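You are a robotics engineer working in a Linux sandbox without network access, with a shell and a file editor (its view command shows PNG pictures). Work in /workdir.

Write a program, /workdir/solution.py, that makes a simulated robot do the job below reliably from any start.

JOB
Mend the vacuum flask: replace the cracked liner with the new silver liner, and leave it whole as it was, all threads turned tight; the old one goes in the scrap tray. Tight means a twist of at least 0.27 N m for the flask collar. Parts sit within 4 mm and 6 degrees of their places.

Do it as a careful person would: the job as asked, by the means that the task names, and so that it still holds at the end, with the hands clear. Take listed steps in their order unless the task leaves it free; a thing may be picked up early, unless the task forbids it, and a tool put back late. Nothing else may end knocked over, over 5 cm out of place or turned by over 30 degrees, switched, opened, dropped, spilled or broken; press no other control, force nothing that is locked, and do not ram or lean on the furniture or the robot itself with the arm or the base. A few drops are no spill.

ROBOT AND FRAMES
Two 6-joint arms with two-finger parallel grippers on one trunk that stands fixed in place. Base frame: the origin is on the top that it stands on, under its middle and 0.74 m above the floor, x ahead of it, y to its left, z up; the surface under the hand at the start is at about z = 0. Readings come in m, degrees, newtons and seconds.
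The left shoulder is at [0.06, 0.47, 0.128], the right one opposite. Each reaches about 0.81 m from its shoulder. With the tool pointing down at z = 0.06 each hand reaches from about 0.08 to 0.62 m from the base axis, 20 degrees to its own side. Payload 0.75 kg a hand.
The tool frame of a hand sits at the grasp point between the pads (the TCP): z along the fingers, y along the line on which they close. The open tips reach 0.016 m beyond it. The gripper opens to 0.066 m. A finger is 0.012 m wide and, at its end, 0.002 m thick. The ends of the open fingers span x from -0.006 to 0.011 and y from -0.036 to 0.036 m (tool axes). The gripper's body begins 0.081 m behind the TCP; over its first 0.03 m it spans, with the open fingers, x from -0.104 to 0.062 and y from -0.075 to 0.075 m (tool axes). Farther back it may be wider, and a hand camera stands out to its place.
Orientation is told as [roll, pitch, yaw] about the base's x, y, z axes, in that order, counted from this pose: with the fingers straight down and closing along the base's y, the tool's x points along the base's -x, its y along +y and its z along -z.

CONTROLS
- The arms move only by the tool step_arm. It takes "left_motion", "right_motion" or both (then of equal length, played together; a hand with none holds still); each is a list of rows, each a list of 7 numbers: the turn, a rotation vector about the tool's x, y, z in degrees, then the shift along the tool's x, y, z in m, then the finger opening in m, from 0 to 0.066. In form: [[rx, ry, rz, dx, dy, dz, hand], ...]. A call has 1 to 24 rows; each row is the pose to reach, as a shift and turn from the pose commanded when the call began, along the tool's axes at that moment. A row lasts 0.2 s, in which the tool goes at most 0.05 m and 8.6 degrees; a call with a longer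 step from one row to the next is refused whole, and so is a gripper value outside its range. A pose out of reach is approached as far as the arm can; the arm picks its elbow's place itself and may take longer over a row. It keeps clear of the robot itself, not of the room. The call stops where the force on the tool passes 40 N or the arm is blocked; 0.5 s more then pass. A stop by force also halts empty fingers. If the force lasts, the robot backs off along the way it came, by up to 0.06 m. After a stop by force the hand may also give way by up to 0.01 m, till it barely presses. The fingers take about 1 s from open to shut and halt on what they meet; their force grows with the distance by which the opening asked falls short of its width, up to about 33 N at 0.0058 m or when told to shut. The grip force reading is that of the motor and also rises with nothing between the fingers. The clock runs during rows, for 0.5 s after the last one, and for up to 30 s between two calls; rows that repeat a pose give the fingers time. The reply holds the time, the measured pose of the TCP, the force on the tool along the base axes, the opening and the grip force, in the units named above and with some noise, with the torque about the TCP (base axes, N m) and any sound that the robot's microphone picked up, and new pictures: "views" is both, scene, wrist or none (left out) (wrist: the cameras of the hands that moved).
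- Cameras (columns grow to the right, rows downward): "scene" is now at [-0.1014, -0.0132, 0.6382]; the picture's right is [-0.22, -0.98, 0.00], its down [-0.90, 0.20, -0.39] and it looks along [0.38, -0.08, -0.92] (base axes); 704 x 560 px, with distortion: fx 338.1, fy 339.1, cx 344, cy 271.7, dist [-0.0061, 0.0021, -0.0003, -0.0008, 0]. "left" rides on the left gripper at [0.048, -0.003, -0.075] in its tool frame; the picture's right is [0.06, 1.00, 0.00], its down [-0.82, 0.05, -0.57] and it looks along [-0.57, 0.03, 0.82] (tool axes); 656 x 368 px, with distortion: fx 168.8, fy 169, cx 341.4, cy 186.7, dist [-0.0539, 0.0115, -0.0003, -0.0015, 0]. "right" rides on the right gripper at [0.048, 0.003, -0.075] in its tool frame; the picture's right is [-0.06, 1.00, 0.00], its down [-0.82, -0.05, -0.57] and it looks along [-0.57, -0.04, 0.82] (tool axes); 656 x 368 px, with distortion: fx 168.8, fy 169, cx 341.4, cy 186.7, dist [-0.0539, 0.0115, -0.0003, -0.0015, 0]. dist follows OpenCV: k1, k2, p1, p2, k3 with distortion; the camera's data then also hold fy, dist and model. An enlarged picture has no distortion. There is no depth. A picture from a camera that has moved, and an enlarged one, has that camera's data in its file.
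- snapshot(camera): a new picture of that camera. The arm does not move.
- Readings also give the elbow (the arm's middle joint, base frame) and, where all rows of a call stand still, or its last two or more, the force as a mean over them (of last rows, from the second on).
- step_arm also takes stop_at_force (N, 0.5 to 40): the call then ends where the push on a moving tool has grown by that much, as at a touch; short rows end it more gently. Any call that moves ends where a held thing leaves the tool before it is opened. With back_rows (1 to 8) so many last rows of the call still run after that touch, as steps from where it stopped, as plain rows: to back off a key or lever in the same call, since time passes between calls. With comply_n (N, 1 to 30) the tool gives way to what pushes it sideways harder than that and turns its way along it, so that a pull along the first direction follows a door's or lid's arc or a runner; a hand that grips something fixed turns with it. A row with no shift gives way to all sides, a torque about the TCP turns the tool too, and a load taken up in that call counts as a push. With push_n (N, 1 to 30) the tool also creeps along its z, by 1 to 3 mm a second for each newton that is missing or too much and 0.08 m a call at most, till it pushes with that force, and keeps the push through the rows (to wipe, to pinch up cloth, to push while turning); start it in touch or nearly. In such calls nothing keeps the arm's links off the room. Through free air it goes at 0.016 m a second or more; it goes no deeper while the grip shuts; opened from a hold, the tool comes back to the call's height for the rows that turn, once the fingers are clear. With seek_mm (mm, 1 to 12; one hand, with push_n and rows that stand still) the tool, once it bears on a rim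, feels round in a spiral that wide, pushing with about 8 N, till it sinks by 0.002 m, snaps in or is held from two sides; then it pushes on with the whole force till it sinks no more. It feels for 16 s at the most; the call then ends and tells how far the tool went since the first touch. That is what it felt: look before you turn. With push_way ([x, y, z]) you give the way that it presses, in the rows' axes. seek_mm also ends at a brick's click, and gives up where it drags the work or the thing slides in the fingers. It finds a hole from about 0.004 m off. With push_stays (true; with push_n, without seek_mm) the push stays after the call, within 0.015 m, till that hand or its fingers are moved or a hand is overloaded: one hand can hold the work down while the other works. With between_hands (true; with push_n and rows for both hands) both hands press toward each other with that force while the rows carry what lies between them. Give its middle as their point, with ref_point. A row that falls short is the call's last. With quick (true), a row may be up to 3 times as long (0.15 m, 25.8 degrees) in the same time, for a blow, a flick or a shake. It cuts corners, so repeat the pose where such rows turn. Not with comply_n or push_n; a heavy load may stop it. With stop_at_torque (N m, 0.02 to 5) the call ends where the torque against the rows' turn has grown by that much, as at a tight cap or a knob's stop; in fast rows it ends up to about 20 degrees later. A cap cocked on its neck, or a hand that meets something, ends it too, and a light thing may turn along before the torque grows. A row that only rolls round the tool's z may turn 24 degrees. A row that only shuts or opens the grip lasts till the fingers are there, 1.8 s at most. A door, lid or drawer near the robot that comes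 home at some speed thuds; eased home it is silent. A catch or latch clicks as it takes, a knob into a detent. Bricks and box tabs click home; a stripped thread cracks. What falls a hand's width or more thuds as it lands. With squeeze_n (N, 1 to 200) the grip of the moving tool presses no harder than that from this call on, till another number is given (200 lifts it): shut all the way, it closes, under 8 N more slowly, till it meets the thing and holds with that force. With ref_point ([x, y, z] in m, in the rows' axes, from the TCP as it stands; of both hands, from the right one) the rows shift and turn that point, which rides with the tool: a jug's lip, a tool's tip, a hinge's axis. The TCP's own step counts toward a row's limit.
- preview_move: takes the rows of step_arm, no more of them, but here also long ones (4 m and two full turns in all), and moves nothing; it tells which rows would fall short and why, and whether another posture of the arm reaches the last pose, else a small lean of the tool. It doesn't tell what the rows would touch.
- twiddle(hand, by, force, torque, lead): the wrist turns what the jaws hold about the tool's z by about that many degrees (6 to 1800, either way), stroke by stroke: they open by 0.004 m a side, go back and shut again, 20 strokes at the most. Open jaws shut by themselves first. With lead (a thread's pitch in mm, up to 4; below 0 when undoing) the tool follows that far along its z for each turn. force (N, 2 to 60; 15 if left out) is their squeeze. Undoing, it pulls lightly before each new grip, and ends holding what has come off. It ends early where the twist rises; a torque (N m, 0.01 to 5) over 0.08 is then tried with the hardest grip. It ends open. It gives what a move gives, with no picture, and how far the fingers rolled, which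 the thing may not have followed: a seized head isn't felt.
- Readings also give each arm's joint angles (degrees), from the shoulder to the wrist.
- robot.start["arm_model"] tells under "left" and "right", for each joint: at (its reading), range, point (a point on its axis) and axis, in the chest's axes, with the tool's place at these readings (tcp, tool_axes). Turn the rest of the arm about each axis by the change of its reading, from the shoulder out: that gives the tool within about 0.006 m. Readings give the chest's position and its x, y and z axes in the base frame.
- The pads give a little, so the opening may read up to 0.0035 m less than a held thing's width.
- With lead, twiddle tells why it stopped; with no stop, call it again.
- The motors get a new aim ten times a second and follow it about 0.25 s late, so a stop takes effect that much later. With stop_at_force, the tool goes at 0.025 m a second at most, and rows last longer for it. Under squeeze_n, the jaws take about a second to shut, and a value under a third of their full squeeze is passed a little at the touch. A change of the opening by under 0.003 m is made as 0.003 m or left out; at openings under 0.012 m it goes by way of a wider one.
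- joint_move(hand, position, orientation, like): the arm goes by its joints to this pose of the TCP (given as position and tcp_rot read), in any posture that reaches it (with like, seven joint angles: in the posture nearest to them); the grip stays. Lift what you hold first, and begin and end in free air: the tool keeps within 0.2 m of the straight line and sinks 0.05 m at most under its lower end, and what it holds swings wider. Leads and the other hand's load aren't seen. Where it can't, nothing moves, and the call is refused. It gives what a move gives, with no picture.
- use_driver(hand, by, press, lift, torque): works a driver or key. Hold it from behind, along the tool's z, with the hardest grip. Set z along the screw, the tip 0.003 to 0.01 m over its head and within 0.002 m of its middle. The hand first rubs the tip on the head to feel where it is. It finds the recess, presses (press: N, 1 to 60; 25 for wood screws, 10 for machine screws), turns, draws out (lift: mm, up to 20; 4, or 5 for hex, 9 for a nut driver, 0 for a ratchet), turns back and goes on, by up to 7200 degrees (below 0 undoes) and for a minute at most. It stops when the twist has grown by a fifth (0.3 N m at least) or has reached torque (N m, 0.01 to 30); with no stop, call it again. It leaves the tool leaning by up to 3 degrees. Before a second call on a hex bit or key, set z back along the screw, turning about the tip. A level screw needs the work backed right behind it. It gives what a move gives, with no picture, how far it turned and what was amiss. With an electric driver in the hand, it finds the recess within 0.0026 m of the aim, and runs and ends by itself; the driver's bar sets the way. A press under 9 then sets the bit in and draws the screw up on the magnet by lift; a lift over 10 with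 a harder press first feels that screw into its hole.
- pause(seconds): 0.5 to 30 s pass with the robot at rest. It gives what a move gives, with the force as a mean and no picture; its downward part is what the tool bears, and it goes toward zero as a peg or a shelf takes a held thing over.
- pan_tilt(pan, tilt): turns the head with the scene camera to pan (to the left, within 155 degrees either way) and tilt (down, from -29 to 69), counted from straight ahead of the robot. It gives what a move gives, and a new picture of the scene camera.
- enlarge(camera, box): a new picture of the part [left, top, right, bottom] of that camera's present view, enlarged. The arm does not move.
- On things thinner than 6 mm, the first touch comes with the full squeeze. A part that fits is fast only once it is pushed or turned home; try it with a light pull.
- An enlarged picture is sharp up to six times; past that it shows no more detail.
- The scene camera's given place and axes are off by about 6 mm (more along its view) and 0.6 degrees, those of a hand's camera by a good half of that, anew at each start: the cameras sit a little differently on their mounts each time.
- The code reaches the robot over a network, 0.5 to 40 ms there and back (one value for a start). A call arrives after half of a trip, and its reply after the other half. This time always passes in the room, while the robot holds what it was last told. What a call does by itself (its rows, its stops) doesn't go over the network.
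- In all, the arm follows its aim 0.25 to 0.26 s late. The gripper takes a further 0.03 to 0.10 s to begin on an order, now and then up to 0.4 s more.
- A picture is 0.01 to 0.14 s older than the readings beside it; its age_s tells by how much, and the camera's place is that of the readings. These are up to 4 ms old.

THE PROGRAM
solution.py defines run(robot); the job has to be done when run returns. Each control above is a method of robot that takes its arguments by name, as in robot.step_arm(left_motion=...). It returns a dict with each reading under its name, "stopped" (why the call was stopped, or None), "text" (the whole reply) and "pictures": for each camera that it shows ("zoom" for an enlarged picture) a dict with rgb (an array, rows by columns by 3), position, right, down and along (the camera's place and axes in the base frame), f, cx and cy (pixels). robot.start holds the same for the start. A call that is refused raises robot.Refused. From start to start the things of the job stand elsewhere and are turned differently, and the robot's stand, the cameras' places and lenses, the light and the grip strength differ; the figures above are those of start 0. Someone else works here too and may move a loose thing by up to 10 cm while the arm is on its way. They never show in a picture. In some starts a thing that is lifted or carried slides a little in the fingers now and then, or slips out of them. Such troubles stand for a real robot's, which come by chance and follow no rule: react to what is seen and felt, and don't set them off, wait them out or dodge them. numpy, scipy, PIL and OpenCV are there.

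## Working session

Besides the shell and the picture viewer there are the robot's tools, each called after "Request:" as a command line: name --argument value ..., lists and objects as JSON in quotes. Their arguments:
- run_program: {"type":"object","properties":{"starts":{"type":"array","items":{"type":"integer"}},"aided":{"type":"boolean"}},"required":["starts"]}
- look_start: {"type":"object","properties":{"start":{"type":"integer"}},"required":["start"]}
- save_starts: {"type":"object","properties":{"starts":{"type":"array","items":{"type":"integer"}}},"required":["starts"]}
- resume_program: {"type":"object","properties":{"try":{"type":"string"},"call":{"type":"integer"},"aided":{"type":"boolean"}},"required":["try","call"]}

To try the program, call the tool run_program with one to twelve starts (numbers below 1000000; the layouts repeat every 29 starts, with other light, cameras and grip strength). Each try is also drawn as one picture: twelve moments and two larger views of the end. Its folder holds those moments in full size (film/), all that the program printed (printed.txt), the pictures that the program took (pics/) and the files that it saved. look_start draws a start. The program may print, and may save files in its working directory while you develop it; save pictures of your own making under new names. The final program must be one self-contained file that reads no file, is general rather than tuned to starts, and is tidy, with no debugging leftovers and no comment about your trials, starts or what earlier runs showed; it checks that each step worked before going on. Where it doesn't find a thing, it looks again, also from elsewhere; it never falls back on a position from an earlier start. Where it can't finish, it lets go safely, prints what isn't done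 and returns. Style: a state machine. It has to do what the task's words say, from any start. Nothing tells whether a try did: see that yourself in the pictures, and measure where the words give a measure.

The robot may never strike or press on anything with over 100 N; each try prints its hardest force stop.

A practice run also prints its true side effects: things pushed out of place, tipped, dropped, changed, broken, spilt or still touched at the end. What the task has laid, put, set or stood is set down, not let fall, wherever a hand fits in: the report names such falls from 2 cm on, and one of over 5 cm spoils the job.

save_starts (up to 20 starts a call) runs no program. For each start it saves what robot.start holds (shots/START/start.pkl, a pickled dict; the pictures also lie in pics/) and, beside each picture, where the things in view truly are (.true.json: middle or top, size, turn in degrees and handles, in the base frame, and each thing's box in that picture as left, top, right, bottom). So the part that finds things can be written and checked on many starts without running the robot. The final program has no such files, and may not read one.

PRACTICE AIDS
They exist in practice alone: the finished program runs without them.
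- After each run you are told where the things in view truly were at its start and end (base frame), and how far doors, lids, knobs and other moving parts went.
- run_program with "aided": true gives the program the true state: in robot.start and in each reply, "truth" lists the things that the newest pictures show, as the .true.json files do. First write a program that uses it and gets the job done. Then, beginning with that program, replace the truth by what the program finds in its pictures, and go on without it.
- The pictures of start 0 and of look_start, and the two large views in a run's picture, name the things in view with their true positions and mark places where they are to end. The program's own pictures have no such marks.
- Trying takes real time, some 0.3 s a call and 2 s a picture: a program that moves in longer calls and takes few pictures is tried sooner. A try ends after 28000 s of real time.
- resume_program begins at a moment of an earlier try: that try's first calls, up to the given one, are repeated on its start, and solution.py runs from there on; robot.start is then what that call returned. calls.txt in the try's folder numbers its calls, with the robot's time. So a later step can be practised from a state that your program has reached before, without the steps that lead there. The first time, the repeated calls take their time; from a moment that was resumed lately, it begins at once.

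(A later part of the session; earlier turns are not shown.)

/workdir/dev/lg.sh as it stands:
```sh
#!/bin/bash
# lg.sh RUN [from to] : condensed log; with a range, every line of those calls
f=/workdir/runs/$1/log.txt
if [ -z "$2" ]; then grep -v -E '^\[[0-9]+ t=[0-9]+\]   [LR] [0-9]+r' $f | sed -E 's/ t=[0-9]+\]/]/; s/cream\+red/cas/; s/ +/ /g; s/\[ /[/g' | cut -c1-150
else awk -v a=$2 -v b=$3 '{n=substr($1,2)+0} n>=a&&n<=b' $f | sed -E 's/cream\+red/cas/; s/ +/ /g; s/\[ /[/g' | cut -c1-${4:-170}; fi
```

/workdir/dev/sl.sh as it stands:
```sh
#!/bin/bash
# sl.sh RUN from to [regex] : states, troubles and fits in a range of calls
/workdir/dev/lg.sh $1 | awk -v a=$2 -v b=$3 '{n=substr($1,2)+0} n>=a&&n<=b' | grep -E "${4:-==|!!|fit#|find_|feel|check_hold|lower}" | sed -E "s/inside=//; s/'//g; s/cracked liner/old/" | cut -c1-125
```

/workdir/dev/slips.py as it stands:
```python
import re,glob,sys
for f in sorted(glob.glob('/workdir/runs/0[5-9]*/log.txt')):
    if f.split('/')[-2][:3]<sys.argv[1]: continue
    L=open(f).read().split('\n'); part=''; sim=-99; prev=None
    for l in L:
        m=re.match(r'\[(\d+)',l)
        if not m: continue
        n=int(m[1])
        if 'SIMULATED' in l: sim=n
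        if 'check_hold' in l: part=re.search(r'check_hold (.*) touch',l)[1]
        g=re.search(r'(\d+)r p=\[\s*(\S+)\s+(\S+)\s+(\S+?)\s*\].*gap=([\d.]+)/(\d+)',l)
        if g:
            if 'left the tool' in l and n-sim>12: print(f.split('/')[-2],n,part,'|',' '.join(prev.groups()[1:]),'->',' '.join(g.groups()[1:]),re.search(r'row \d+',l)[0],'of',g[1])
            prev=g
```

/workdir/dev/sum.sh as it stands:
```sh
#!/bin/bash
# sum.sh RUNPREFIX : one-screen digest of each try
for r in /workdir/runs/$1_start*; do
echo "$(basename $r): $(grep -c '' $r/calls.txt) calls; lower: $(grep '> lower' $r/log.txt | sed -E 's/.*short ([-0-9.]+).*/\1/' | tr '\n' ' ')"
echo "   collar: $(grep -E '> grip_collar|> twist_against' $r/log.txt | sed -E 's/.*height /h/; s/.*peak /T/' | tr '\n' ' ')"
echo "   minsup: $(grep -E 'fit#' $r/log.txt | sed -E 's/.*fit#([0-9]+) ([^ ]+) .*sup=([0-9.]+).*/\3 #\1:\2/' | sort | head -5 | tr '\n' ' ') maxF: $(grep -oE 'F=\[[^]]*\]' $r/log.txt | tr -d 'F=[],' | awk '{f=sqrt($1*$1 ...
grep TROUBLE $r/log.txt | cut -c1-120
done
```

Request:
run_program --starts '[89,98,99,100,101,102,103,104,105,106,116,118]' --aided true

```text
start 89: the program ran to its end; ended at 1344 s after 838 calls; force stops 0; side effects: none; picture: runs/062_start89/film.png
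truly, at the start (base frame, m): flask casing middle [0.253, 0.017, 0.068], turned -43.0 degrees; new silver liner middle [0.065, -0.222, 0.032], turned 178.0 degrees; flask collar middle [0.234, 0.034, 0.157], turned -43.0 degrees; flask cup middle [0.234, 0.034, 0.194], turned -43.0 degrees; scrap top [0.056, 0.189, 0.004], turned -82.0 degrees; leaflet middle [0.47, 0.081, 0.133], turned -96.0 degrees; scrap tray middle [0.056, 0.189, 0.02], turned -82.0 degrees; liner holder middle [0.202, -0.25, 0.02], turned -90.0 degrees
truly, at the end (base frame, m): flask casing middle [0.086, -0.124, 0.068], turned 47.0 degrees; flask collar middle [0.068, -0.142, 0.157], turned -64.0 degrees; flask cup middle [0.068, -0.142, 0.194], turned 50.0 degrees; cracked liner middle [0.071, 0.189, 0.092], turned 53.0 degrees; liner holder middle [0.202, -0.25, 0.02], turned -90.0 degrees
The flask is mended, and the cracked liner is in the scrap tray.

start 98: the program ran to its end; ended at 1217 s after 773 calls; force stops 0; side effects: none; picture: runs/062_start98/film.png
truly, at the start (base frame, m): flask casing middle [0.156, -0.098, 0.068], turned -46.0 degrees; new silver liner middle [0.269, -0.33, 0.088], turned -88.0 degrees; flask collar middle [0.138, -0.08, 0.157], turned -46.0 degrees; flask cup middle [0.138, -0.08, 0.194], turned -46.0 degrees; scrap top [0.158, 0.133, 0.004], turned -96.0 degrees; liner holder middle [0.202, -0.25, 0.02], turned -90.0 degrees; leaflet middle [0.381, -0.004, 0.133], turned -88.0 degrees
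truly, at the end (base frame, m): flask casing middle [0.089, -0.114, 0.068], turned 51.0 degrees; flask collar middle [0.073, -0.133, 0.157], turned -112.0 degrees; flask cup middle [0.073, -0.133, 0.194], turned 52.0 degrees; cracked liner middle [0.156, 0.162, 0.092], turned 84.0 degrees; scrap top [0.158, 0.133, 0.004], turned -96.0 degrees; liner holder middle [0.202, -0.25, 0.02], turned -90.0 degrees
The flask is mended, and the cracked liner is in the scrap tray.

start 99: the program ran to its end; ended at 1378 s after 859 calls; force stops 0; side effects: none; picture: runs/062_start99/film.png
truly, at the start (base frame, m): flask casing middle [0.185, 0.059, 0.068], turned 7.0 degrees; new silver liner middle [-0.011, 0.17, 0.088], turned -74.0 degrees; flask collar middle [0.16, 0.056, 0.157], turned 7.0 degrees; flask cup middle [0.16, 0.056, 0.194], turned 7.0 degrees; scrap top [0.156, -0.151, 0.004], turned 83.0 degrees; scrap tray middle [0.156, -0.151, 0.02], turned 83.0 degrees; liner holder middle [0.098, 0.25, 0.02], turned 90.0 degrees
truly, at the end (base frame, m): flask casing middle [0.201, 0.095, 0.068], turned -73.0 degrees; flask collar middle [0.194, 0.12, 0.157], turned 123.0 degrees; flask cup middle [0.194, 0.12, 0.194], turned -69.0 degrees; cracked liner middle [0.141, -0.173, 0.092], turned -61.0 degrees; scrap top [0.156, -0.151, 0.004], turned 83.0 degrees; liner holder middle [0.098, 0.25, 0.02], turned 90.0 degrees; scrap tray middle [0.156, -0.151, 0.02], turned 83.0 degrees
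the collar is not where it should be.
The flask is mended, and the cracked liner is in the scrap tray.

start 100: the program ran to its end; ended at 1292 s after 826 calls; force stops 0; side effects: none; picture: runs/062_start100/film.png
truly, at the start (base frame, m): flask casing middle [0.138, -0.005, 0.068], turned -174.0 degrees; new silver liner middle [-0.152, 0.185, 0.088], turned 24.0 degrees; flask collar middle [0.163, -0.003, 0.157], turned -174.0 degrees; flask cup middle [0.163, -0.003, 0.194], turned -174.0 degrees; scrap top [0.04, -0.195, 0.004], turned 94.0 degrees; scrap tray middle [0.04, -0.195, 0.02], turned 94.0 degrees
truly, at the end (base frame, m): flask casing middle [0.194, 0.093, 0.068], turned -78.0 degrees; flask collar middle [0.189, 0.118, 0.157], turned 124.0 degrees; flask cup middle [0.189, 0.118, 0.194], turned -74.0 degrees; cracked liner middle [0.027, -0.209, 0.092], turned -95.0 degrees
the seal is not where it should be.
The flask is mended, and the cracked liner is in the scrap tray.

start 101: the program ran to its end; ended at 1263 s after 766 calls; force stops 0; side effects: none; picture: runs/062_start101/film.png
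truly, at the start (base frame, m): flask casing middle [0.114, 0.03, 0.068], turned 81.0 degrees; new silver liner middle [-0.023, 0.141, 0.088], turned 81.0 degrees; flask collar middle [0.11, 0.005, 0.157], turned 81.0 degrees; flask cup middle [0.11, 0.005, 0.194], turned 81.0 degrees; scrap top [0.18, -0.225, 0.004], turned 95.0 degrees; scrap tray middle [0.18, -0.225, 0.02], turned 95.0 degrees; liner holder middle [0.048, 0.3, 0.02], turned 90.0 degrees
truly, at the end (base frame, m): flask casing middle [0.159, 0.119, 0.068], turned -75.0 degrees; flask collar middle [0.152, 0.144, 0.157], turned 103.0 degrees; flask cup middle [0.152, 0.144, 0.194], turned -66.0 degrees; cracked liner middle [0.173, -0.219, 0.092], turned -77.0 degrees; scrap top [0.18, -0.225, 0.004], turned 95.0 degrees; scrap tray middle [0.18, -0.225, 0.02], turned 95.0 degrees; liner holder middle [0.048, 0.3, 0.02], turned 90.0 degrees; red sign middle [0.206, -0.78, 0.09], turned 90.0 degrees
The flask is mended, and the cracked liner is in the scrap tray.

start 102: the program ran to its end; ended at 1210 s after 781 calls; force stops 0; side effects: none; picture: runs/062_start102/film.png
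truly, at the start (base frame, m): flask casing middle [0.149, -0.06, 0.068], turned -75.0 degrees; new silver liner middle [-0.016, -0.22, 0.088], turned 77.0 degrees; flask collar middle [0.142, -0.036, 0.157], turned -75.0 degrees; flask cup middle [0.142, -0.036, 0.194], turned -75.0 degrees; scrap top [0.151, 0.198, 0.004], turned -107.0 degrees; leaflet middle [0.393, -0.129, 0.133], turned -88.0 degrees; scrap tray middle [0.151, 0.198, 0.02], turned -107.0 degrees; liner holder middle [0.152, -0.3, 0.02], turned -90.0 degrees
truly, at the end (base frame, m): flask casing middle [0.118, -0.114, 0.068], turned 50.0 degrees; flask collar middle [0.101, -0.133, 0.157], turned 130.0 degrees; flask cup middle [0.101, -0.133, 0.194], turned -157.0 degrees; cracked liner middle [0.137, 0.211, 0.092], turned 74.0 degrees; scrap top [0.151, 0.198, 0.004], turned -107.0 degrees; liner holder middle [0.152, -0.3, 0.02], turned -90.0 degrees; leaflet middle [0.393, -0.129, 0.133], turned -88.0 degrees; scrap tray middle [0.151, 0.198, 0.02], turned -107.0 degrees
the cup is not where it should be.
The flask is mended, and the cracked liner is in the scrap tray.

start 103: the program ran to its end; ended at 1292 s after 814 calls; force stops 0; side effects: none; picture: runs/062_start103/film.png
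truly, at the start (base frame, m): flask casing middle [0.091, -0.125, 0.068], turned -102.0 degrees; new silver liner middle [0.286, -0.438, 0.032], turned 34.0 degrees; flask collar middle [0.096, -0.1, 0.157], turned -102.0 degrees; flask cup middle [0.096, -0.1, 0.194], turned -102.0 degrees; scrap top [0.214, 0.206, 0.004], turned -76.0 degrees; liner holder middle [0.189, -0.28, 0.02], turned -64.0 degrees; scrap tray middle [0.214, 0.206, 0.02], turned -76.0 degrees
truly, at the end (base frame, m): flask casing middle [0.103, -0.111, 0.068], turned 51.0 degrees; flask collar middle [0.087, -0.131, 0.157], turned -88.0 degrees; flask cup middle [0.087, -0.131, 0.194], turned 26.0 degrees; cracked liner middle [0.23, 0.212, 0.092], turned 89.0 degrees; scrap top [0.214, 0.206, 0.004], turned -76.0 degrees; liner holder middle [0.189, -0.28, 0.02], turned -64.0 degrees; scrap tray middle [0.214, 0.206, 0.02], turned -76.0 degrees
The flask is mended, and the cracked liner is in the scrap tray.

start 104: the program ran to its end; ended at 1201 s after 770 calls; force stops 0; side effects: none; picture: runs/062_start104/film.png
truly, at the start (base frame, m): flask casing middle [0.14, -0.051, 0.068], turned -65.0 degrees; new silver liner middle [0.254, -0.174, 0.088], turned -88.0 degrees; flask collar middle [0.129, -0.028, 0.157], turned -65.0 degrees; flask cup middle [0.129, -0.028, 0.194], turned -65.0 degrees; scrap top [0.145, 0.212, 0.004], turned -94.0 degrees; leaflet middle [0.428, -0.068, 0.133], turned -93.0 degrees; scrap tray middle [0.145, 0.212, 0.02], turned -94.0 degrees; liner holder middle [0.152, -0.3, 0.02], turned -90.0 degrees
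truly, at the end (base frame, m): flask casing middle [0.117, -0.11, 0.068], turned 47.0 degrees; new silver liner middle [0.098, -0.129, 0.1], turned -63.0 degrees; flask collar middle [0.099, -0.128, 0.157], turned 131.0 degrees; flask cup middle [0.099, -0.128, 0.194], turned 24.0 degrees; cracked liner middle [0.125, 0.21, 0.092], turned 71.0 degrees; scrap top [0.145, 0.212, 0.004], turned -94.0 degrees; liner holder middle [0.152, -0.3, 0.02], turned -90.0 degrees; scrap tray middle [0.145, 0.212, 0.02], turned -94.0 degrees
the cork is not where it should be.
The flask is mended, and the cracked liner is in the scrap tray.

start 105: the program ran to its end; ended at 1323 s after 844 calls; force stops 0; side effects: none; picture: runs/062_start105/film.png
truly, at the start (base frame, m): flask casing middle [0.157, 0.035, 0.068], turned -100.0 degrees; new silver liner middle [0.175, -0.119, 0.088], turned 17.0 degrees; flask collar middle [0.161, 0.06, 0.157], turned -100.0 degrees; flask cup middle [0.161, 0.06, 0.194], turned -100.0 degrees; scrap top [0.217, 0.263, 0.004], turned -77.0 degrees; scrap tray middle [0.217, 0.263, 0.02], turned -77.0 degrees; liner holder middle [0.202, -0.25, 0.02], turned -90.0 degrees
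truly, at the end (base frame, m): flask casing middle [0.057, -0.117, 0.068], turned 59.0 degrees; flask collar middle [0.044, -0.139, 0.157], turned -85.0 degrees; flask cup middle [0.044, -0.139, 0.194], turned 64.0 degrees; cracked liner middle [0.243, 0.254, 0.092], turned 110.0 degrees; scrap top [0.217, 0.263, 0.004], turned -77.0 degrees; scrap tray middle [0.217, 0.263, 0.02], turned -77.0 degrees; liner holder middle [0.202, -0.25, 0.02], turned -90.0 degrees
The flask is mended, and the cracked liner is in the scrap tray.

start 106: the program ran to its end; ended at 1172 s after 743 calls; force stops 0; side effects: none; picture: runs/062_start106/film.png
truly, at the start (base frame, m): flask casing middle [0.17, -0.032, 0.068], turned -84.0 degrees; new silver liner middle [0.038, -0.212, 0.088], turned -56.0 degrees; flask collar middle [0.168, -0.007, 0.157], turned -84.0 degrees; flask cup middle [0.168, -0.007, 0.194], turned -84.0 degrees; scrap top [0.044, 0.192, 0.004], turned -116.0 degrees; leaflet middle [0.41, -0.172, 0.133], turned -105.0 degrees; scrap tray middle [0.044, 0.192, 0.02], turned -116.0 degrees; liner holder middle [0.152, -0.3, 0.02], turned -90.0 degrees
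truly, at the end (base frame, m): flask casing middle [0.171, -0.091, 0.068], turned 59.0 degrees; flask collar middle [0.158, -0.112, 0.157], turned -59.0 degrees; flask cup middle [0.158, -0.112, 0.194], turned 46.0 degrees; cracked liner middle [0.054, 0.184, 0.092], turned 44.0 degrees; liner holder middle [0.152, -0.3, 0.02], turned -90.0 degrees; leaflet middle [0.41, -0.172, 0.133], turned -105.0 degrees
The flask is mended, and the cracked liner is in the scrap tray.

start 116: the program ran to its end; ended at 1246 s after 802 calls; force stops 0; side effects: none; picture: runs/062_start116/film.png
truly, at the start (base frame, m): flask casing middle [0.126, -0.126, 0.068], turned -105.0 degrees; new silver liner middle [0.0, -0.33, 0.088], turned 3.0 degrees; flask collar middle [0.133, -0.102, 0.157], turned -105.0 degrees; flask cup middle [0.133, -0.102, 0.194], turned -105.0 degrees; scrap top [0.128, 0.231, 0.004], turned -60.0 degrees; leaflet middle [0.348, -0.162, 0.133], turned -99.0 degrees; liner holder middle [0.102, -0.3, 0.02], turned -90.0 degrees
truly, at the end (base frame, m): flask casing middle [0.131, -0.086, 0.068], turned 53.0 degrees; flask collar middle [0.116, -0.106, 0.157], turned 63.0 degrees; flask cup middle [0.116, -0.106, 0.194], turned 26.0 degrees; cracked liner middle [0.124, 0.235, 0.092], turned 61.0 degrees; leaflet middle [0.348, -0.162, 0.133], turned -99.0 degrees; liner holder middle [0.102, -0.3, 0.02], turned -90.0 degrees; scrap tray middle [0.128, 0.231, 0.02], turned -60.0 degrees
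the collar is not where it should be.
The flask is mended, and the cracked liner is in the scrap tray.

start 118: the program ran to its end; ended at 1358 s after 859 calls; force stops 0; side effects: none; picture: runs/062_start118/film.png
truly, at the start (base frame, m): flask casing middle [0.253, 0.017, 0.068], turned -43.0 degrees; new silver liner middle [0.065, -0.222, 0.032], turned 178.0 degrees; flask collar middle [0.234, 0.034, 0.157], turned -43.0 degrees; flask cup middle [0.234, 0.034, 0.194], turned -43.0 degrees; scrap top [0.056, 0.189, 0.004], turned -82.0 degrees; leaflet middle [0.47, 0.081, 0.133], turned -96.0 degrees; liner holder middle [0.202, -0.25, 0.02], turned -90.0 degrees; scrap tray middle [0.056, 0.189, 0.02], turned -82.0 degrees
truly, at the end (base frame, m): flask casing middle [0.085, -0.123, 0.068], turned 45.0 degrees; flask collar middle [0.067, -0.141, 0.157], turned -82.0 degrees; flask cup middle [0.067, -0.141, 0.194], turned 43.0 degrees; cracked liner middle [0.072, 0.198, 0.092], turned 51.0 degrees; scrap top [0.056, 0.189, 0.004], turned -82.0 degrees; liner holder middle [0.202, -0.25, 0.02], turned -90.0 degrees
the handle points another way.
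The flask is mended, and the cracked liner is in the scrap tray.
```

```bash
cd /workdir; dev/sum.sh 062; python3 dev/slips.py 062 2>&1 | tail
```

```text
062_start100: 826 calls; lower: -1.1 -0.6 -1.9 -1.6 -1.2 0.5 2.0 -0.5 -1.6 -0.6 0.6 
   collar: h0.0 h1.4 h5.1 h7.8 T0.08 h8.3 T0.15 h4.4 T0.11 h1.0 T0.43 h-0.4 T0.70 
   minsup: 0.00 #65:orange 0.00 #69:orange 0.07 #63:orange 0.44 #73:cream+red 0.51 #61:cream+red  maxF: 24 pop,snap,
[451 t=740] !! TROUBLE the seal is not where it should be
062_start101: 766 calls; lower: -0.7 -0.4 -0.2 -0.4 1.5 1.3 2.2 -0.1 -1.3 0.4 1.1 
   collar: h0.0 h1.6 h5.0 h8.0 T0.03 h7.8 T0.11 h4.8 T0.13 h1.1 T0.36 h-0.1 T0.62 
   minsup: 0.59 #45:cream+red 0.62 #50:cream+red 0.64 #94:red 0.65 #23:red 0.65 #72:cream+red  maxF: 23 pop,snap,
062_start102: 781 calls; lower: 0.6 0.8 -0.3 -0.1 -0.1 1.2 1.6 -0.5 -0.6 0.3 0.9 
   collar: h0.0 h2.6 h6.1 T0.11 h8.7 T0.11 h5.0 T0.11 h1.4 T0.36 h0.5 T0.56 
   minsup: 0.04 #90:red 0.05 #92:red 0.56 #54:cream+red 0.59 #23:red 0.60 #98:red  maxF: 28 pop,snap,
[685 t=1060] !! TROUBLE the cup is not where it should be
062_start103: 814 calls; lower: 1.6 -1.6 -1.0 -1.7 -2.4 -0.5 0.7 0.2 -0.7 -1.5 1.1 1.3 
   collar: h0.0 h2.1 h5.4 h8.3 T0.06 h8.2 T0.14 h4.6 T0.13 h1.1 T0.35 h0.1 T0.63 
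   minsup: 0.17 #103:tarnish 0.21 #3:None 0.23 #104:tarnish 0.25 #2:None 0.28 #7:None  maxF: 26 pop,snap,
062_start104: 770 calls; lower: 0.1 -0.3 -1.0 -2.7 -1.6 1.3 0.5 1.0 -1.0 0.5 1.2 
   collar: h0.0 h2.5 h6.0 T0.14 h8.1 T0.11 h4.5 T0.14 h1.2 T0.39 h0.3 T0.67 
   minsup: 0.00 #86:cork 0.05 #84:cork 0.38 #69:orange 0.53 #23:red 0.55 #39:cream+red  maxF: 25 pop,snap,
[642 t=1001] !! TROUBLE the cork is not where it should be
062_start105: 844 calls; lower: -0.1 -1.0 -1.0 -0.7 -1.9 0.4 -0.3 -0.5 -2.3 -1.8 0.8 0.8 
   collar: h0.0 h2.6 h5.9 h8.0 T0.06 h8.1 T0.12 h5.0 T0.12 h1.6 T0.28 h0.1 T0.71 
   minsup: 0.08 #117:tarnish 0.09 #98:tarnish 0.12 #116:tarnish 0.14 #69:tarnish 0.14 #97:tarnish  maxF: 24 pop,snap,
062_start106: 743 calls; lower: -0.1 0.1 -0.3 -1.0 1.4 0.8 2.2 0.2 -1.3 1.0 0.7 
   collar: h0.0 h2.7 h5.5 h8.0 T0.05 h8.1 T0.12 h4.5 T0.15 h1.0 T0.33 h0.3 T0.65 
   minsup: 0.54 #55:cream+red 0.54 #94:red 0.55 #23:red 0.55 #45:cream+red 0.62 #69:orange  maxF: 29 pop,snap,
062_start116: 802 calls; lower: -0.1 -0.1 -0.5 -1.6 1.4 0.6 0.5 -0.4 -0.8 0.5 1.8 
   collar: h0.0 h2.7 h5.4 h7.9 T0.07 h7.9 T0.13 h4.3 T0.11 h0.8 T0.33 h0.4 T0.60 
   minsup: 0.02 #73:cream 0.10 #75:cream 0.56 #101:red 0.58 #23:red 0.61 #40:cream+red  maxF: 28 pop,snap,
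[515 t=836] !! TROUBLE the collar is not where it should be
062_start118: 859 calls; lower: 1.5 0.4 -1.0 -0.3 -0.6 -1.1 1.1 1.9 -0.8 -1.1 -2.5 0.8 0.7 
   collar: h0.0 h2.5 h5.9 h8.2 T0.07 h8.3 T0.12 h5.6 T0.13 h1.1 T0.40 h0.3 T0.62 
   minsup: 0.21 #7:None 0.25 #3:None 0.25 #5:None 0.27 #4:None 0.31 #2:None  maxF: 25 pop,snap,
[121 t=224] !! TROUBLE the handle points another way
062_start89: 838 calls; lower: 0.5 -0.5 -2.1 -2.0 -1.5 -2.0 1.7 1.1 -1.1 -1.1 -1.5 0.5 1.1 
   collar: h0.0 h2.2 h5.7 h8.0 T0.04 h8.0 T0.14 h4.7 T0.13 h1.1 T0.47 h0.2 T0.76 
   minsup: 0.22 #7:None 0.26 #5:None 0.27 #2:None 0.28 #3:None 0.31 #6:None  maxF: 27 pop,snap,
062_start98: 773 calls; lower: 0.6 0.3 -0.8 -1.1 -2.4 0.1 0.1 -0.0 0.6 -0.6 1.1 1.1 
   collar: h0.0 h2.6 h5.9 h8.4 T0.06 h8.5 T0.11 h5.2 T0.11 h1.3 T0.35 h0.3 T0.64 
   minsup: 0.51 #29:red 0.52 #100:red 0.63 #61:cream+red 0.66 #78:cream+red 0.68 #46:cream+red  maxF: 25 pop,snap,pop,snap,
062_start99: 859 calls; lower: -1.3 -1.2 -0.4 -1.1 -0.7 1.7 -0.1 -0.5 0.6 0.6 -0.6 0.7 
   collar: h0.0 h1.6 h5.6 h8.0 T0.07 h8.1 T0.12 h4.8 T0.12 h1.4 T0.27 h0.3 T0.66 
   minsup: 0.00 #97:cream 0.04 #75:cream 0.04 #87:cream 0.05 #107:cream 0.09 #93:cream  maxF: 28 pop,snap,
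[483 t=813] !! TROUBLE the collar is not where it should be
```

```bash
cd /workdir && grep -n "pop\|snap" runs/062_start98/log.txt | cut -c1-220; for s in 100:seal 102:cup 104:cork 116:collar 99:collar; do n=${s%:*}; p=${s#*:}; echo "== $n"; grep -E "find_part $p|set_down|TROUBLE" runs/062_start$n/log.txt | grep -B2 -A2 TROUBLE | cut -c1-150; done
```

```text
74:[52 t=98]   R 4r p=[  75.8 -145.   210.5] q=[ 86.5  -6.1 100.4   1.3  86.  -57.8] F=[-0.3, 2.6, -0.8] Mz=-0.03 gap=57.6/26   heard: pop
75:[53 t=99]   R 1r p=[  75.9 -145.   210.7] q=[ 86.5  -6.1 100.4   1.3  86.  -57.8] F=[-0.5, 2.8, -0.8] Mz=0.01 gap=66.0/0 {'squeeze_n': 200}  heard: snap
163:[115 t=197]   R 4r p=[  76.8 -144.6  223.1] q=[86.4 -5.4 97.2  1.  89.7 -2.2] F=[-0.5, -0.4, -5.9] Mz=0.01 gap=57.9/26   heard: pop
960:[759 t=1190]   R 2r p=[  76.8 -138.7  234. ] q=[86.3 -6.6 96.5  1.4 88.1 -2.6] F=[0.3, 4.8, 25.4] Mz=-0.01 gap=20.5/0   heard: snap
== 100
[451 t=740] !! TROUBLE the seal is not where it should be
[461 t=755]  > find_part seal False [-260.8  259.9   -1.2]
[471 t=773]  > find_part seal True [-331.  321.    0.]
== 102
[685 t=1060] !! TROUBLE the cup is not where it should be
[695 t=1071]  > find_part cup True [ 272.4 -471.7   -0. ]
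== 104
[642 t=1001] !! TROUBLE the cork is not where it should be
[652 t=1012]  > find_part cork True [ 405.8 -404.5    0. ]
== 116
[515 t=836] !! TROUBLE the collar is not where it should be
[525 t=847]  > find_part collar True [ 280.7 -476.    -0. ]
== 99
[483 t=813] !! TROUBLE the collar is not where it should be
[501 t=827]  > find_part collar False [-220.3  299.6   -1.2]
[518 t=861]  > find_part collar False [-220.3  299.6   -1.2]
```

```bash
cd /workdir && sed -n 55,80p runs/062_start98/log.txt | cut -c1-200; dev/sl.sh 062_start99 470 600 | cut -c1-150
```

```text
[38 t=77]   R 4r p=[142.1 -84.1 228.4] q=[77.5  7.7 80.3  1.  93.3  3.8] F=[2.0, 8.7, 4.4] Mz=0.0 gap=66.0/0   
[39 t=78]   R 4r p=[141.9 -84.1 222.7] q=[77.5  7.6 81.4  1.  92.2  3.8] F=[2.2, 8.3, 3.9] Mz=-0.02 gap=66.0/0   
[40 t=80]   R 4r p=[142.2 -84.3 216.4] q=[77.5  7.6 82.7  1.  91.   3.8] F=[1.0, 8.6, 3.7] Mz=0.01 gap=66.0/0   
[41 t=81]   R 4r p=[142.3 -84.4 210.8] q=[77.5  7.6 83.8  1.  89.8  3.8] F=[1.7, 8.8, 2.8] Mz=-0.05 gap=66.0/0   
[41 t=81]  > feel short 0.9 off [0.4 0.1 0.9]
[42 t=82]   R 1r p=[142.3 -84.7 210.6] q=[77.5  7.5 84.   1.  89.7  3.8] F=[0.9, 9.4, 4.9] Mz=0.01 gap=57.6/26 {'squeeze_n': 200}  
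[43 t=84]   R 7r p=[143.4 -84.5 232. ] q=[77.2  7.9 79.3  1.1 94.4  3.7] F=[-1.9, -9.1, -7.7] Mz=-0.01 gap=57.6/26   
[44 t=84]   fit#15 cream+red+cream+red top=[146.4 -80.5 238.7] d=[ 0.4 -0.1  0.5] ax=[0.6 0.4] sup=0.81 sc=0.75
[44 t=84]  > check_hold flask touch@[1.9 0.1 8.1] tilt [-0.2 -0.4]
[45 t=89]   R 18r p=[  75.9 -144.9  234. ] q=[ 86.7  -5.6  95.4   0.8  91.5 -57.4] F=[0.3, 8.2, 0.3] Mz=-0.02 gap=57.6/26   
[46 t=89]   fit#16 cream+red+cream+red top=[  79.8 -139.6  241.1] d=[-0.3  0.1 -0.1] ax=[-0.2  0.6] sup=0.80 sc=0.68
[46 t=89]  > check_hold flask touch@[1.6 0.2 8.2] tilt [-0.2 -0.4]
[47 t=91]   R 4r p=[  76.5 -145.3  221.8] q=[ 86.6  -5.7  97.8   0.8  89.1 -57.4] F=[0.6, 7.5, -1.3] Mz=0.04 gap=57.6/25   
[48 t=92]   R 4r p=[  76.7 -145.6  218. ] q=[ 86.5  -6.1  98.9   0.9  87.8 -57.5] F=[0.8, 7.6, 0.2] Mz=0.01 gap=57.6/26   
[49 t=94]   R 4r p=[  76.7 -145.2  214.6] q=[ 86.3  -6.1  99.6   1.2  87.  -57.7] F=[-0.2, 1.6, -1.6] Mz=-0.03 gap=57.6/26   
[50 t=95]   R 4r p=[  76.9 -145.9  211.9] q=[ 86.5  -6.1 100.1   0.9  86.6 -57.7] F=[1.2, 1.8, -0.7] Mz=-0.01 gap=57.6/26   
[51 t=96]   R 4r p=[  75.6 -145.   210.4] q=[ 86.5  -6.1 100.4   1.2  86.  -57.7] F=[0.8, 4.6, 11.5] Mz=0.04 gap=57.6/26   
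[51 t=96]  > feel short 2.6 off [-0.4  0.2  2.6]
[51 t=96]  > lower short 0.6 target [  80. -140.    0.]
[52 t=98]   R 4r p=[  75.8 -145.   210.5] q=[ 86.5  -6.1 100.4   1.3  86.  -57.8] F=[-0.3, 2.6, -0.8] Mz=-0.03 gap=57.6/26   heard: pop
[53 t=99]   R 1r p=[  75.9 -145.   210.7] q=[ 86.5  -6.1 100.4   1.3  86.  -57.8] F=[-0.5, 2.8, -0.8] Mz=0.01 gap=66.0/0 {'squeeze_n': 200}  heard: snap
[54 t=100]   R 5r p=[  75.5 -144.8  221.6] q=[ 86.4  -6.8  99.1   1.3  87.2 -57.8] F=[0.4, 1.2, -4.0] Mz=-0.03 gap=66.0/0   
[55 t=102]   R 4r p=[  77.1 -145.1  228.1] q=[ 86.2  -6.8  97.8   1.3  88.5 -57.8] F=[-0.6, -4.6, -4.7] Mz=-0.03 gap=66.0/0   
[56 t=103]   R 4r p=[  77.  -145.1  234.9] q=[ 86.2  -6.8  96.5   1.3  89.8 -57.8] F=[0.5, -5.0, -4.5] Mz=-0.01 gap=66.0/0   
[57 t=104]   R 4r p=[  77.3 -145.4  242.3] q=[ 86.2  -6.8  95.1   1.3  91.3 -57.8] F=[0.5, -5.2, -4.6] Mz=0.01 gap=66.0/0   
[58 t=106]   R 4r p=[  76.3 -145.5  250.2] q=[ 86.3  -6.8  93.6   1.3  92.7 -57.5] F=[0.3, -5.6, -5.1] Mz=-0.01 gap=66.0/0   
[470] == FASTEN [new liner, seal]
[474] fit#68 orange top=[177. 113.7 164.5] d=[-0.9 0.5 1.5] ax=[0.4 0.2] sup=0.80 sc=0.71
[474] fit#69 orange top=[177. 113.8 164.6] d=[-0.9 0.6 -15.3] ax=[0.7 0.2] sup=0.79 sc=0.67
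[474] fit#70 orange top=[177. 113.9 164.8] d=[-1. 0.6 -32.2] ax=[0.7 0.1] sup=0.82 sc=0.53
[474] == SURVEY [new liner, seal]
[477] fit#71 tarnish top=[142.6 -168.4 180.7] d=[-5.1 1.5 -1.1] ax=[-0.4 -0.1] sup=0.82 sc=0.77
[477] > find_part old True [147.8 -169.9 5.8]
[477] == PUT_ON [new liner, seal]
[481] fit#72 cas top=[177. 112.5 131.7] d=[-1. -0.7 -0.3] ax=[-0. -0.1] sup=0.53 sc=0.56
[483] fit#73 cream top=[-202.7 266.8 81.9] d=[17.6 -32.8 16. ] ax=[0.2 0.8] sup=0.24 sc=0.21
[483] !! TROUBLE the collar is not where it should be
[483] == RECOVER [new liner, seal]
[488] == SURVEY [new liner, seal]
[491] fit#74 tarnish top=[142.6 -168.4 180.7] d=[-5.2 1.5 -1. ] ax=[-0.4 -0.1] sup=0.82 sc=0.78
[491] > find_part old True [147.8 -169.9 5.8]
[492] fit#75 cream top=[-220.6 302.2 65.9] d=[-0.3 2.6 0.1] ax=[-0. 0.] sup=0.04 sc=0.03
[493] fit#76 cream top=[270.7 164.6 36.5] d=[16.7 6.6 -30.5] ax=[-0.5 0.5] sup=0.43 sc=0.29
[494] fit#77 cream top=[-203.7 223.7 64.9] d=[-1.7 1.7 -2.1] ax=[-0.3 -0.3] sup=0.62 sc=0.61
[495] fit#78 cream top=[211. -214.1 53.8] d=[9. -8.1 -13.2] ax=[0.9 -0.4] sup=0.23 sc=0.24
[496] fit#79 cream top=[237. 154.1 -5.3] d=[3. 4.1 -5.3] ax=[0.1 0.1] sup=0.15 sc=0.15
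[497] fit#80 cream top=[-199. 207.1 -5.6] d=[-1. 5.1 -5.6] ax=[-0. 0.] sup=0.23 sc=0.25
[498] fit#81 cream top=[185.4 -212.9 -2.2] d=[-20.6 1.1 -2.2] ax=[-0.2 0. ] sup=0.17 sc=0.17
[499] fit#82 cream top=[-239.7 235.3 1.1] d=[-4.9 10.3 -22.2] ax=[-53. 3.9] sup=0.26 sc=0.28
[500] fit#83 cream top=[289.8 174.2 4.4] d=[9.2 -1.7 -18.9] ax=[44.8 25.2] sup=0.29 sc=0.25
[501] fit#84 cream top=[-165.8 269.3 5.3] d=[0.2 2.8 -17.9] ax=[28.8 44.8] sup=0.21 sc=0.28
[501] > find_part collar False [-220.3 299.6 -1.2]
[502] fit#85 cork top=[-118.9 264.5 29.2] d=[2.5 6.3 -6.5] ax=[0.1 0.1] sup=0.95 sc=0.89
[502] > find_part cork True [-121.4 258.2 -0.4]
[503] fit#86 red top=[240.7 269.5 45.3] d=[0.3 10.4 -0.5] ax=[-0.3 -0.2] sup=0.90 sc=0.92
[503] > find_part cup True [240.4 259. -1.2]
[509] fit#87 cream top=[-219.4 306.9 67. ] d=[0.9 7.3 1.1] ax=[-0. -0.] sup=0.04 sc=0.04
[510] fit#88 cream top=[-204.9 223.5 65.4] d=[1.1 1.5 -1.6] ax=[-0.1 -0.3] sup=0.69 sc=0.72
[511] fit#89 cream top=[271.5 150.9 31.8] d=[21.5 4.9 -35.2] ax=[-0.1 -1.4] sup=0.44 sc=0.32
[512] fit#90 cream top=[221.6 -235.4 29.3] d=[19.6 -17.4 -37.7] ax=[0.9 -1.1] sup=0.38 sc=0.23
[513] fit#91 cream top=[-199.2 206.7 -5.2] d=[-1.2 0.7 -5.2] ax=[0.2 -0.3] sup=0.24 sc=0.40
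[514] fit#92 cream top=[237.6 139.8 -8.4] d=[3.6 -2.2 -8.4] ax=[0.1 0.2] sup=0.12 sc=0.14
[515] fit#93 cream top=[135. -67.6 -2.5] d=[5. -5.6 -2.5] ax=[0. 0.] sup=0.09 sc=0.22
[516] fit#94 cream top=[-240.5 228.7 27.5] d=[2.3 2.5 4.2] ax=[-50.4 20.5] sup=0.25 sc=0.35
[517] fit#95 cream top=[-186.7 258.9 27.7] d=[1. 3.1 4.4] ax=[13.8 53.9] sup=0.25 sc=0.36
[518] fit#96 cream top=[285.5 154.3 8.4] d=[1.7 0.1 -14.9] ax=[49.7 8.7] sup=0.25 sc=0.23
[518] > find_part collar False [-220.3 299.6 -1.2]
[520] fit#97 cream top=[-220.3 299.6 65.8] d=[0. 0. 0.] ax=[0. 0.] sup=0.00 sc=0.00
[521] fit#98 cream top=[218. -210.3 41.2] d=[12. -8.3 -25.8] ax=[2.5 0.9] sup=0.36 sc=0.26
[522] fit#99 cream top=[273.4 175.6 31.5] d=[19.4 9.6 -35.5] ax=[-0.1 -1. ] sup=0.44 sc=0.27
[523] fit#100 cream top=[-271.4 -355.9 60.3] d=[-1.4 -1.9 -6.7] ax=[0.4 -0.3] sup=0.21 sc=0.19
[524] fit#101 cream top=[235.8 158.3 -3.4] d=[1.8 4.3 -3.4] ax=[0.1 0. ] sup=0.13 sc=0.15
[525] fit#102 cream top=[135.8 -73.5 1.3] d=[1.8 0.5 1.3] ax=[0.5 0. ] sup=0.15 sc=0.20
[526] fit#103 cream top=[205.4 -202.9 1.2] d=[-0.6 -0.9 1.2] ax=[-0.4 0.3] sup=0.19 sc=0.17
[527] fit#104 cream top=[101.8 -92.1 23.6] d=[1.7 10.9 0.3] ax=[-53.9 6.2] sup=0.34 sc=0.35
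[528] fit#105 cream top=[192.8 -56.9 7.2] d=[-19. 2.9 -16.1] ax=[51.3 14.3] sup=0.21 sc=0.22
[529] fit#106 cream top=[275.5 190.1 29.2] d=[-0. 0.6 6. ] ax=[37.6 40.2] sup=0.16 sc=0.19
[529] > find_part collar False [-220.3 299.6 -1.2]
[532] fit#107 cream top=[-206. 286.3 64.1] d=[14.3 -13.4 -1.8] ax=[-0.1 0.1] sup=0.05 sc=0.04
[533] fit#108 cream top=[-205.5 219.1 66. ] d=[0.5 -2.9 -1. ] ax=[0.1 -0.2] sup=0.74 sc=0.82
[533] > find_part collar True [-205.4 219.3 0. ]
[534] == MAKE_HANDY [new liner, seal]
[536] fit#109 cream top=[-206.3 218.4 67.3] d=[-0.9 -1. 0.3] ax=[-0.1 -0.8] sup=0.77 sc=0.73
[538] fit#110 cream top=[-206. 218.5 67.4] d=[0.2 0.1 0.2] ax=[-0. -0.8] sup=0.70 sc=0.70
[545] > feel short 1.0 off [-2. -2.1 2.8]
[548] fit#111 cream top=[-209.7 220.4 82.2] d=[-2.6 1. 0.7] ax=[-0. -1.1] sup=0.85 sc=0.81
[548] > check_hold collar touch@[6. -2.2 8.3] tilt [-29.7 0.3]
[550] fit#112 cream top=[-20.4 141.5 87.1] d=[0.4 0.8 -0.1] ax=[0.2 -0.2] sup=0.85 sc=0.82
[550] > check_hold collar touch@[6.6 -1.6 8. ] tilt [-29.7 0.4]
[553] > feel short 2.8 off [1.2 -1.3 2.6]
[553] > lower short 0.6 target [-20. 140. 0.]
[561] > feel short 1.1 off [1.5 -0.6 -0.7]
[561] == SURVEY [new liner, seal]
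[564] fit#113 cas+orange top=[179. 123.1 162.9] d=[2. 10.6 0.2] ax=[0.3 0.6] sup=0.61 sc=0.64
[564] > find_flask True [177. 112.5 -3.3] 301.0
[565] fit#114 tarnish top=[142.7 -168.5 180.6] d=[-5.1 1.4 -1.2] ax=[-0.4 -0.1] sup=0.81 sc=0.77
[565] > find_part old True [147.8 -169.9 5.8]
[565] == STEADY [new liner, seal]
[567] fit#115 cas top=[179.4 121.5 135.2] d=[2.4 9. 3.5] ax=[0.1 0.2] sup=0.88 sc=0.73
[569] fit#116 cas top=[180.3 118.8 135.7] d=[0.9 -2.7 0.5] ax=[0.4 -1. ] sup=0.80 sc=0.68
[574] == PUT_ON [new liner, seal]
[578] fit#117 cas top=[177. 112.4 132.4] d=[-3.3 -6.4 -3.3] ax=[0.1 0.1] sup=0.50 sc=0.51
[580] fit#118 cream top=[-18.1 137.9 66.4] d=[0.4 -0.2 -1.2] ax=[0.2 -0.2] sup=0.79 sc=0.83
[589] fit#119 cream top=[-18. 137.7 66.3] d=[0.2 -0.3 -0.1] ax=[0.2 -0.1] sup=0.74 sc=0.80
[593] > feel short -0.4 off [0.3 0.9 -0.3]
[596] fit#120 cream top=[-19.4 136.8 79.9] d=[-1.1 -0.7 -1.1] ax=[0.1 -0.4] sup=0.75 sc=0.76
[596] > check_hold collar touch@[1.2 -1.6 8.3] tilt [-0.5 0. ]
[598] fit#121 cream top=[177.6 113.4 270.9] d=[-0.1 -0.2 -0. ] ax=[-0.1 -0.3] sup=0.74 sc=0.76
[598] > check_hold collar touch@[1. -1.7 8.4] tilt [-0.6 -0.1]
```

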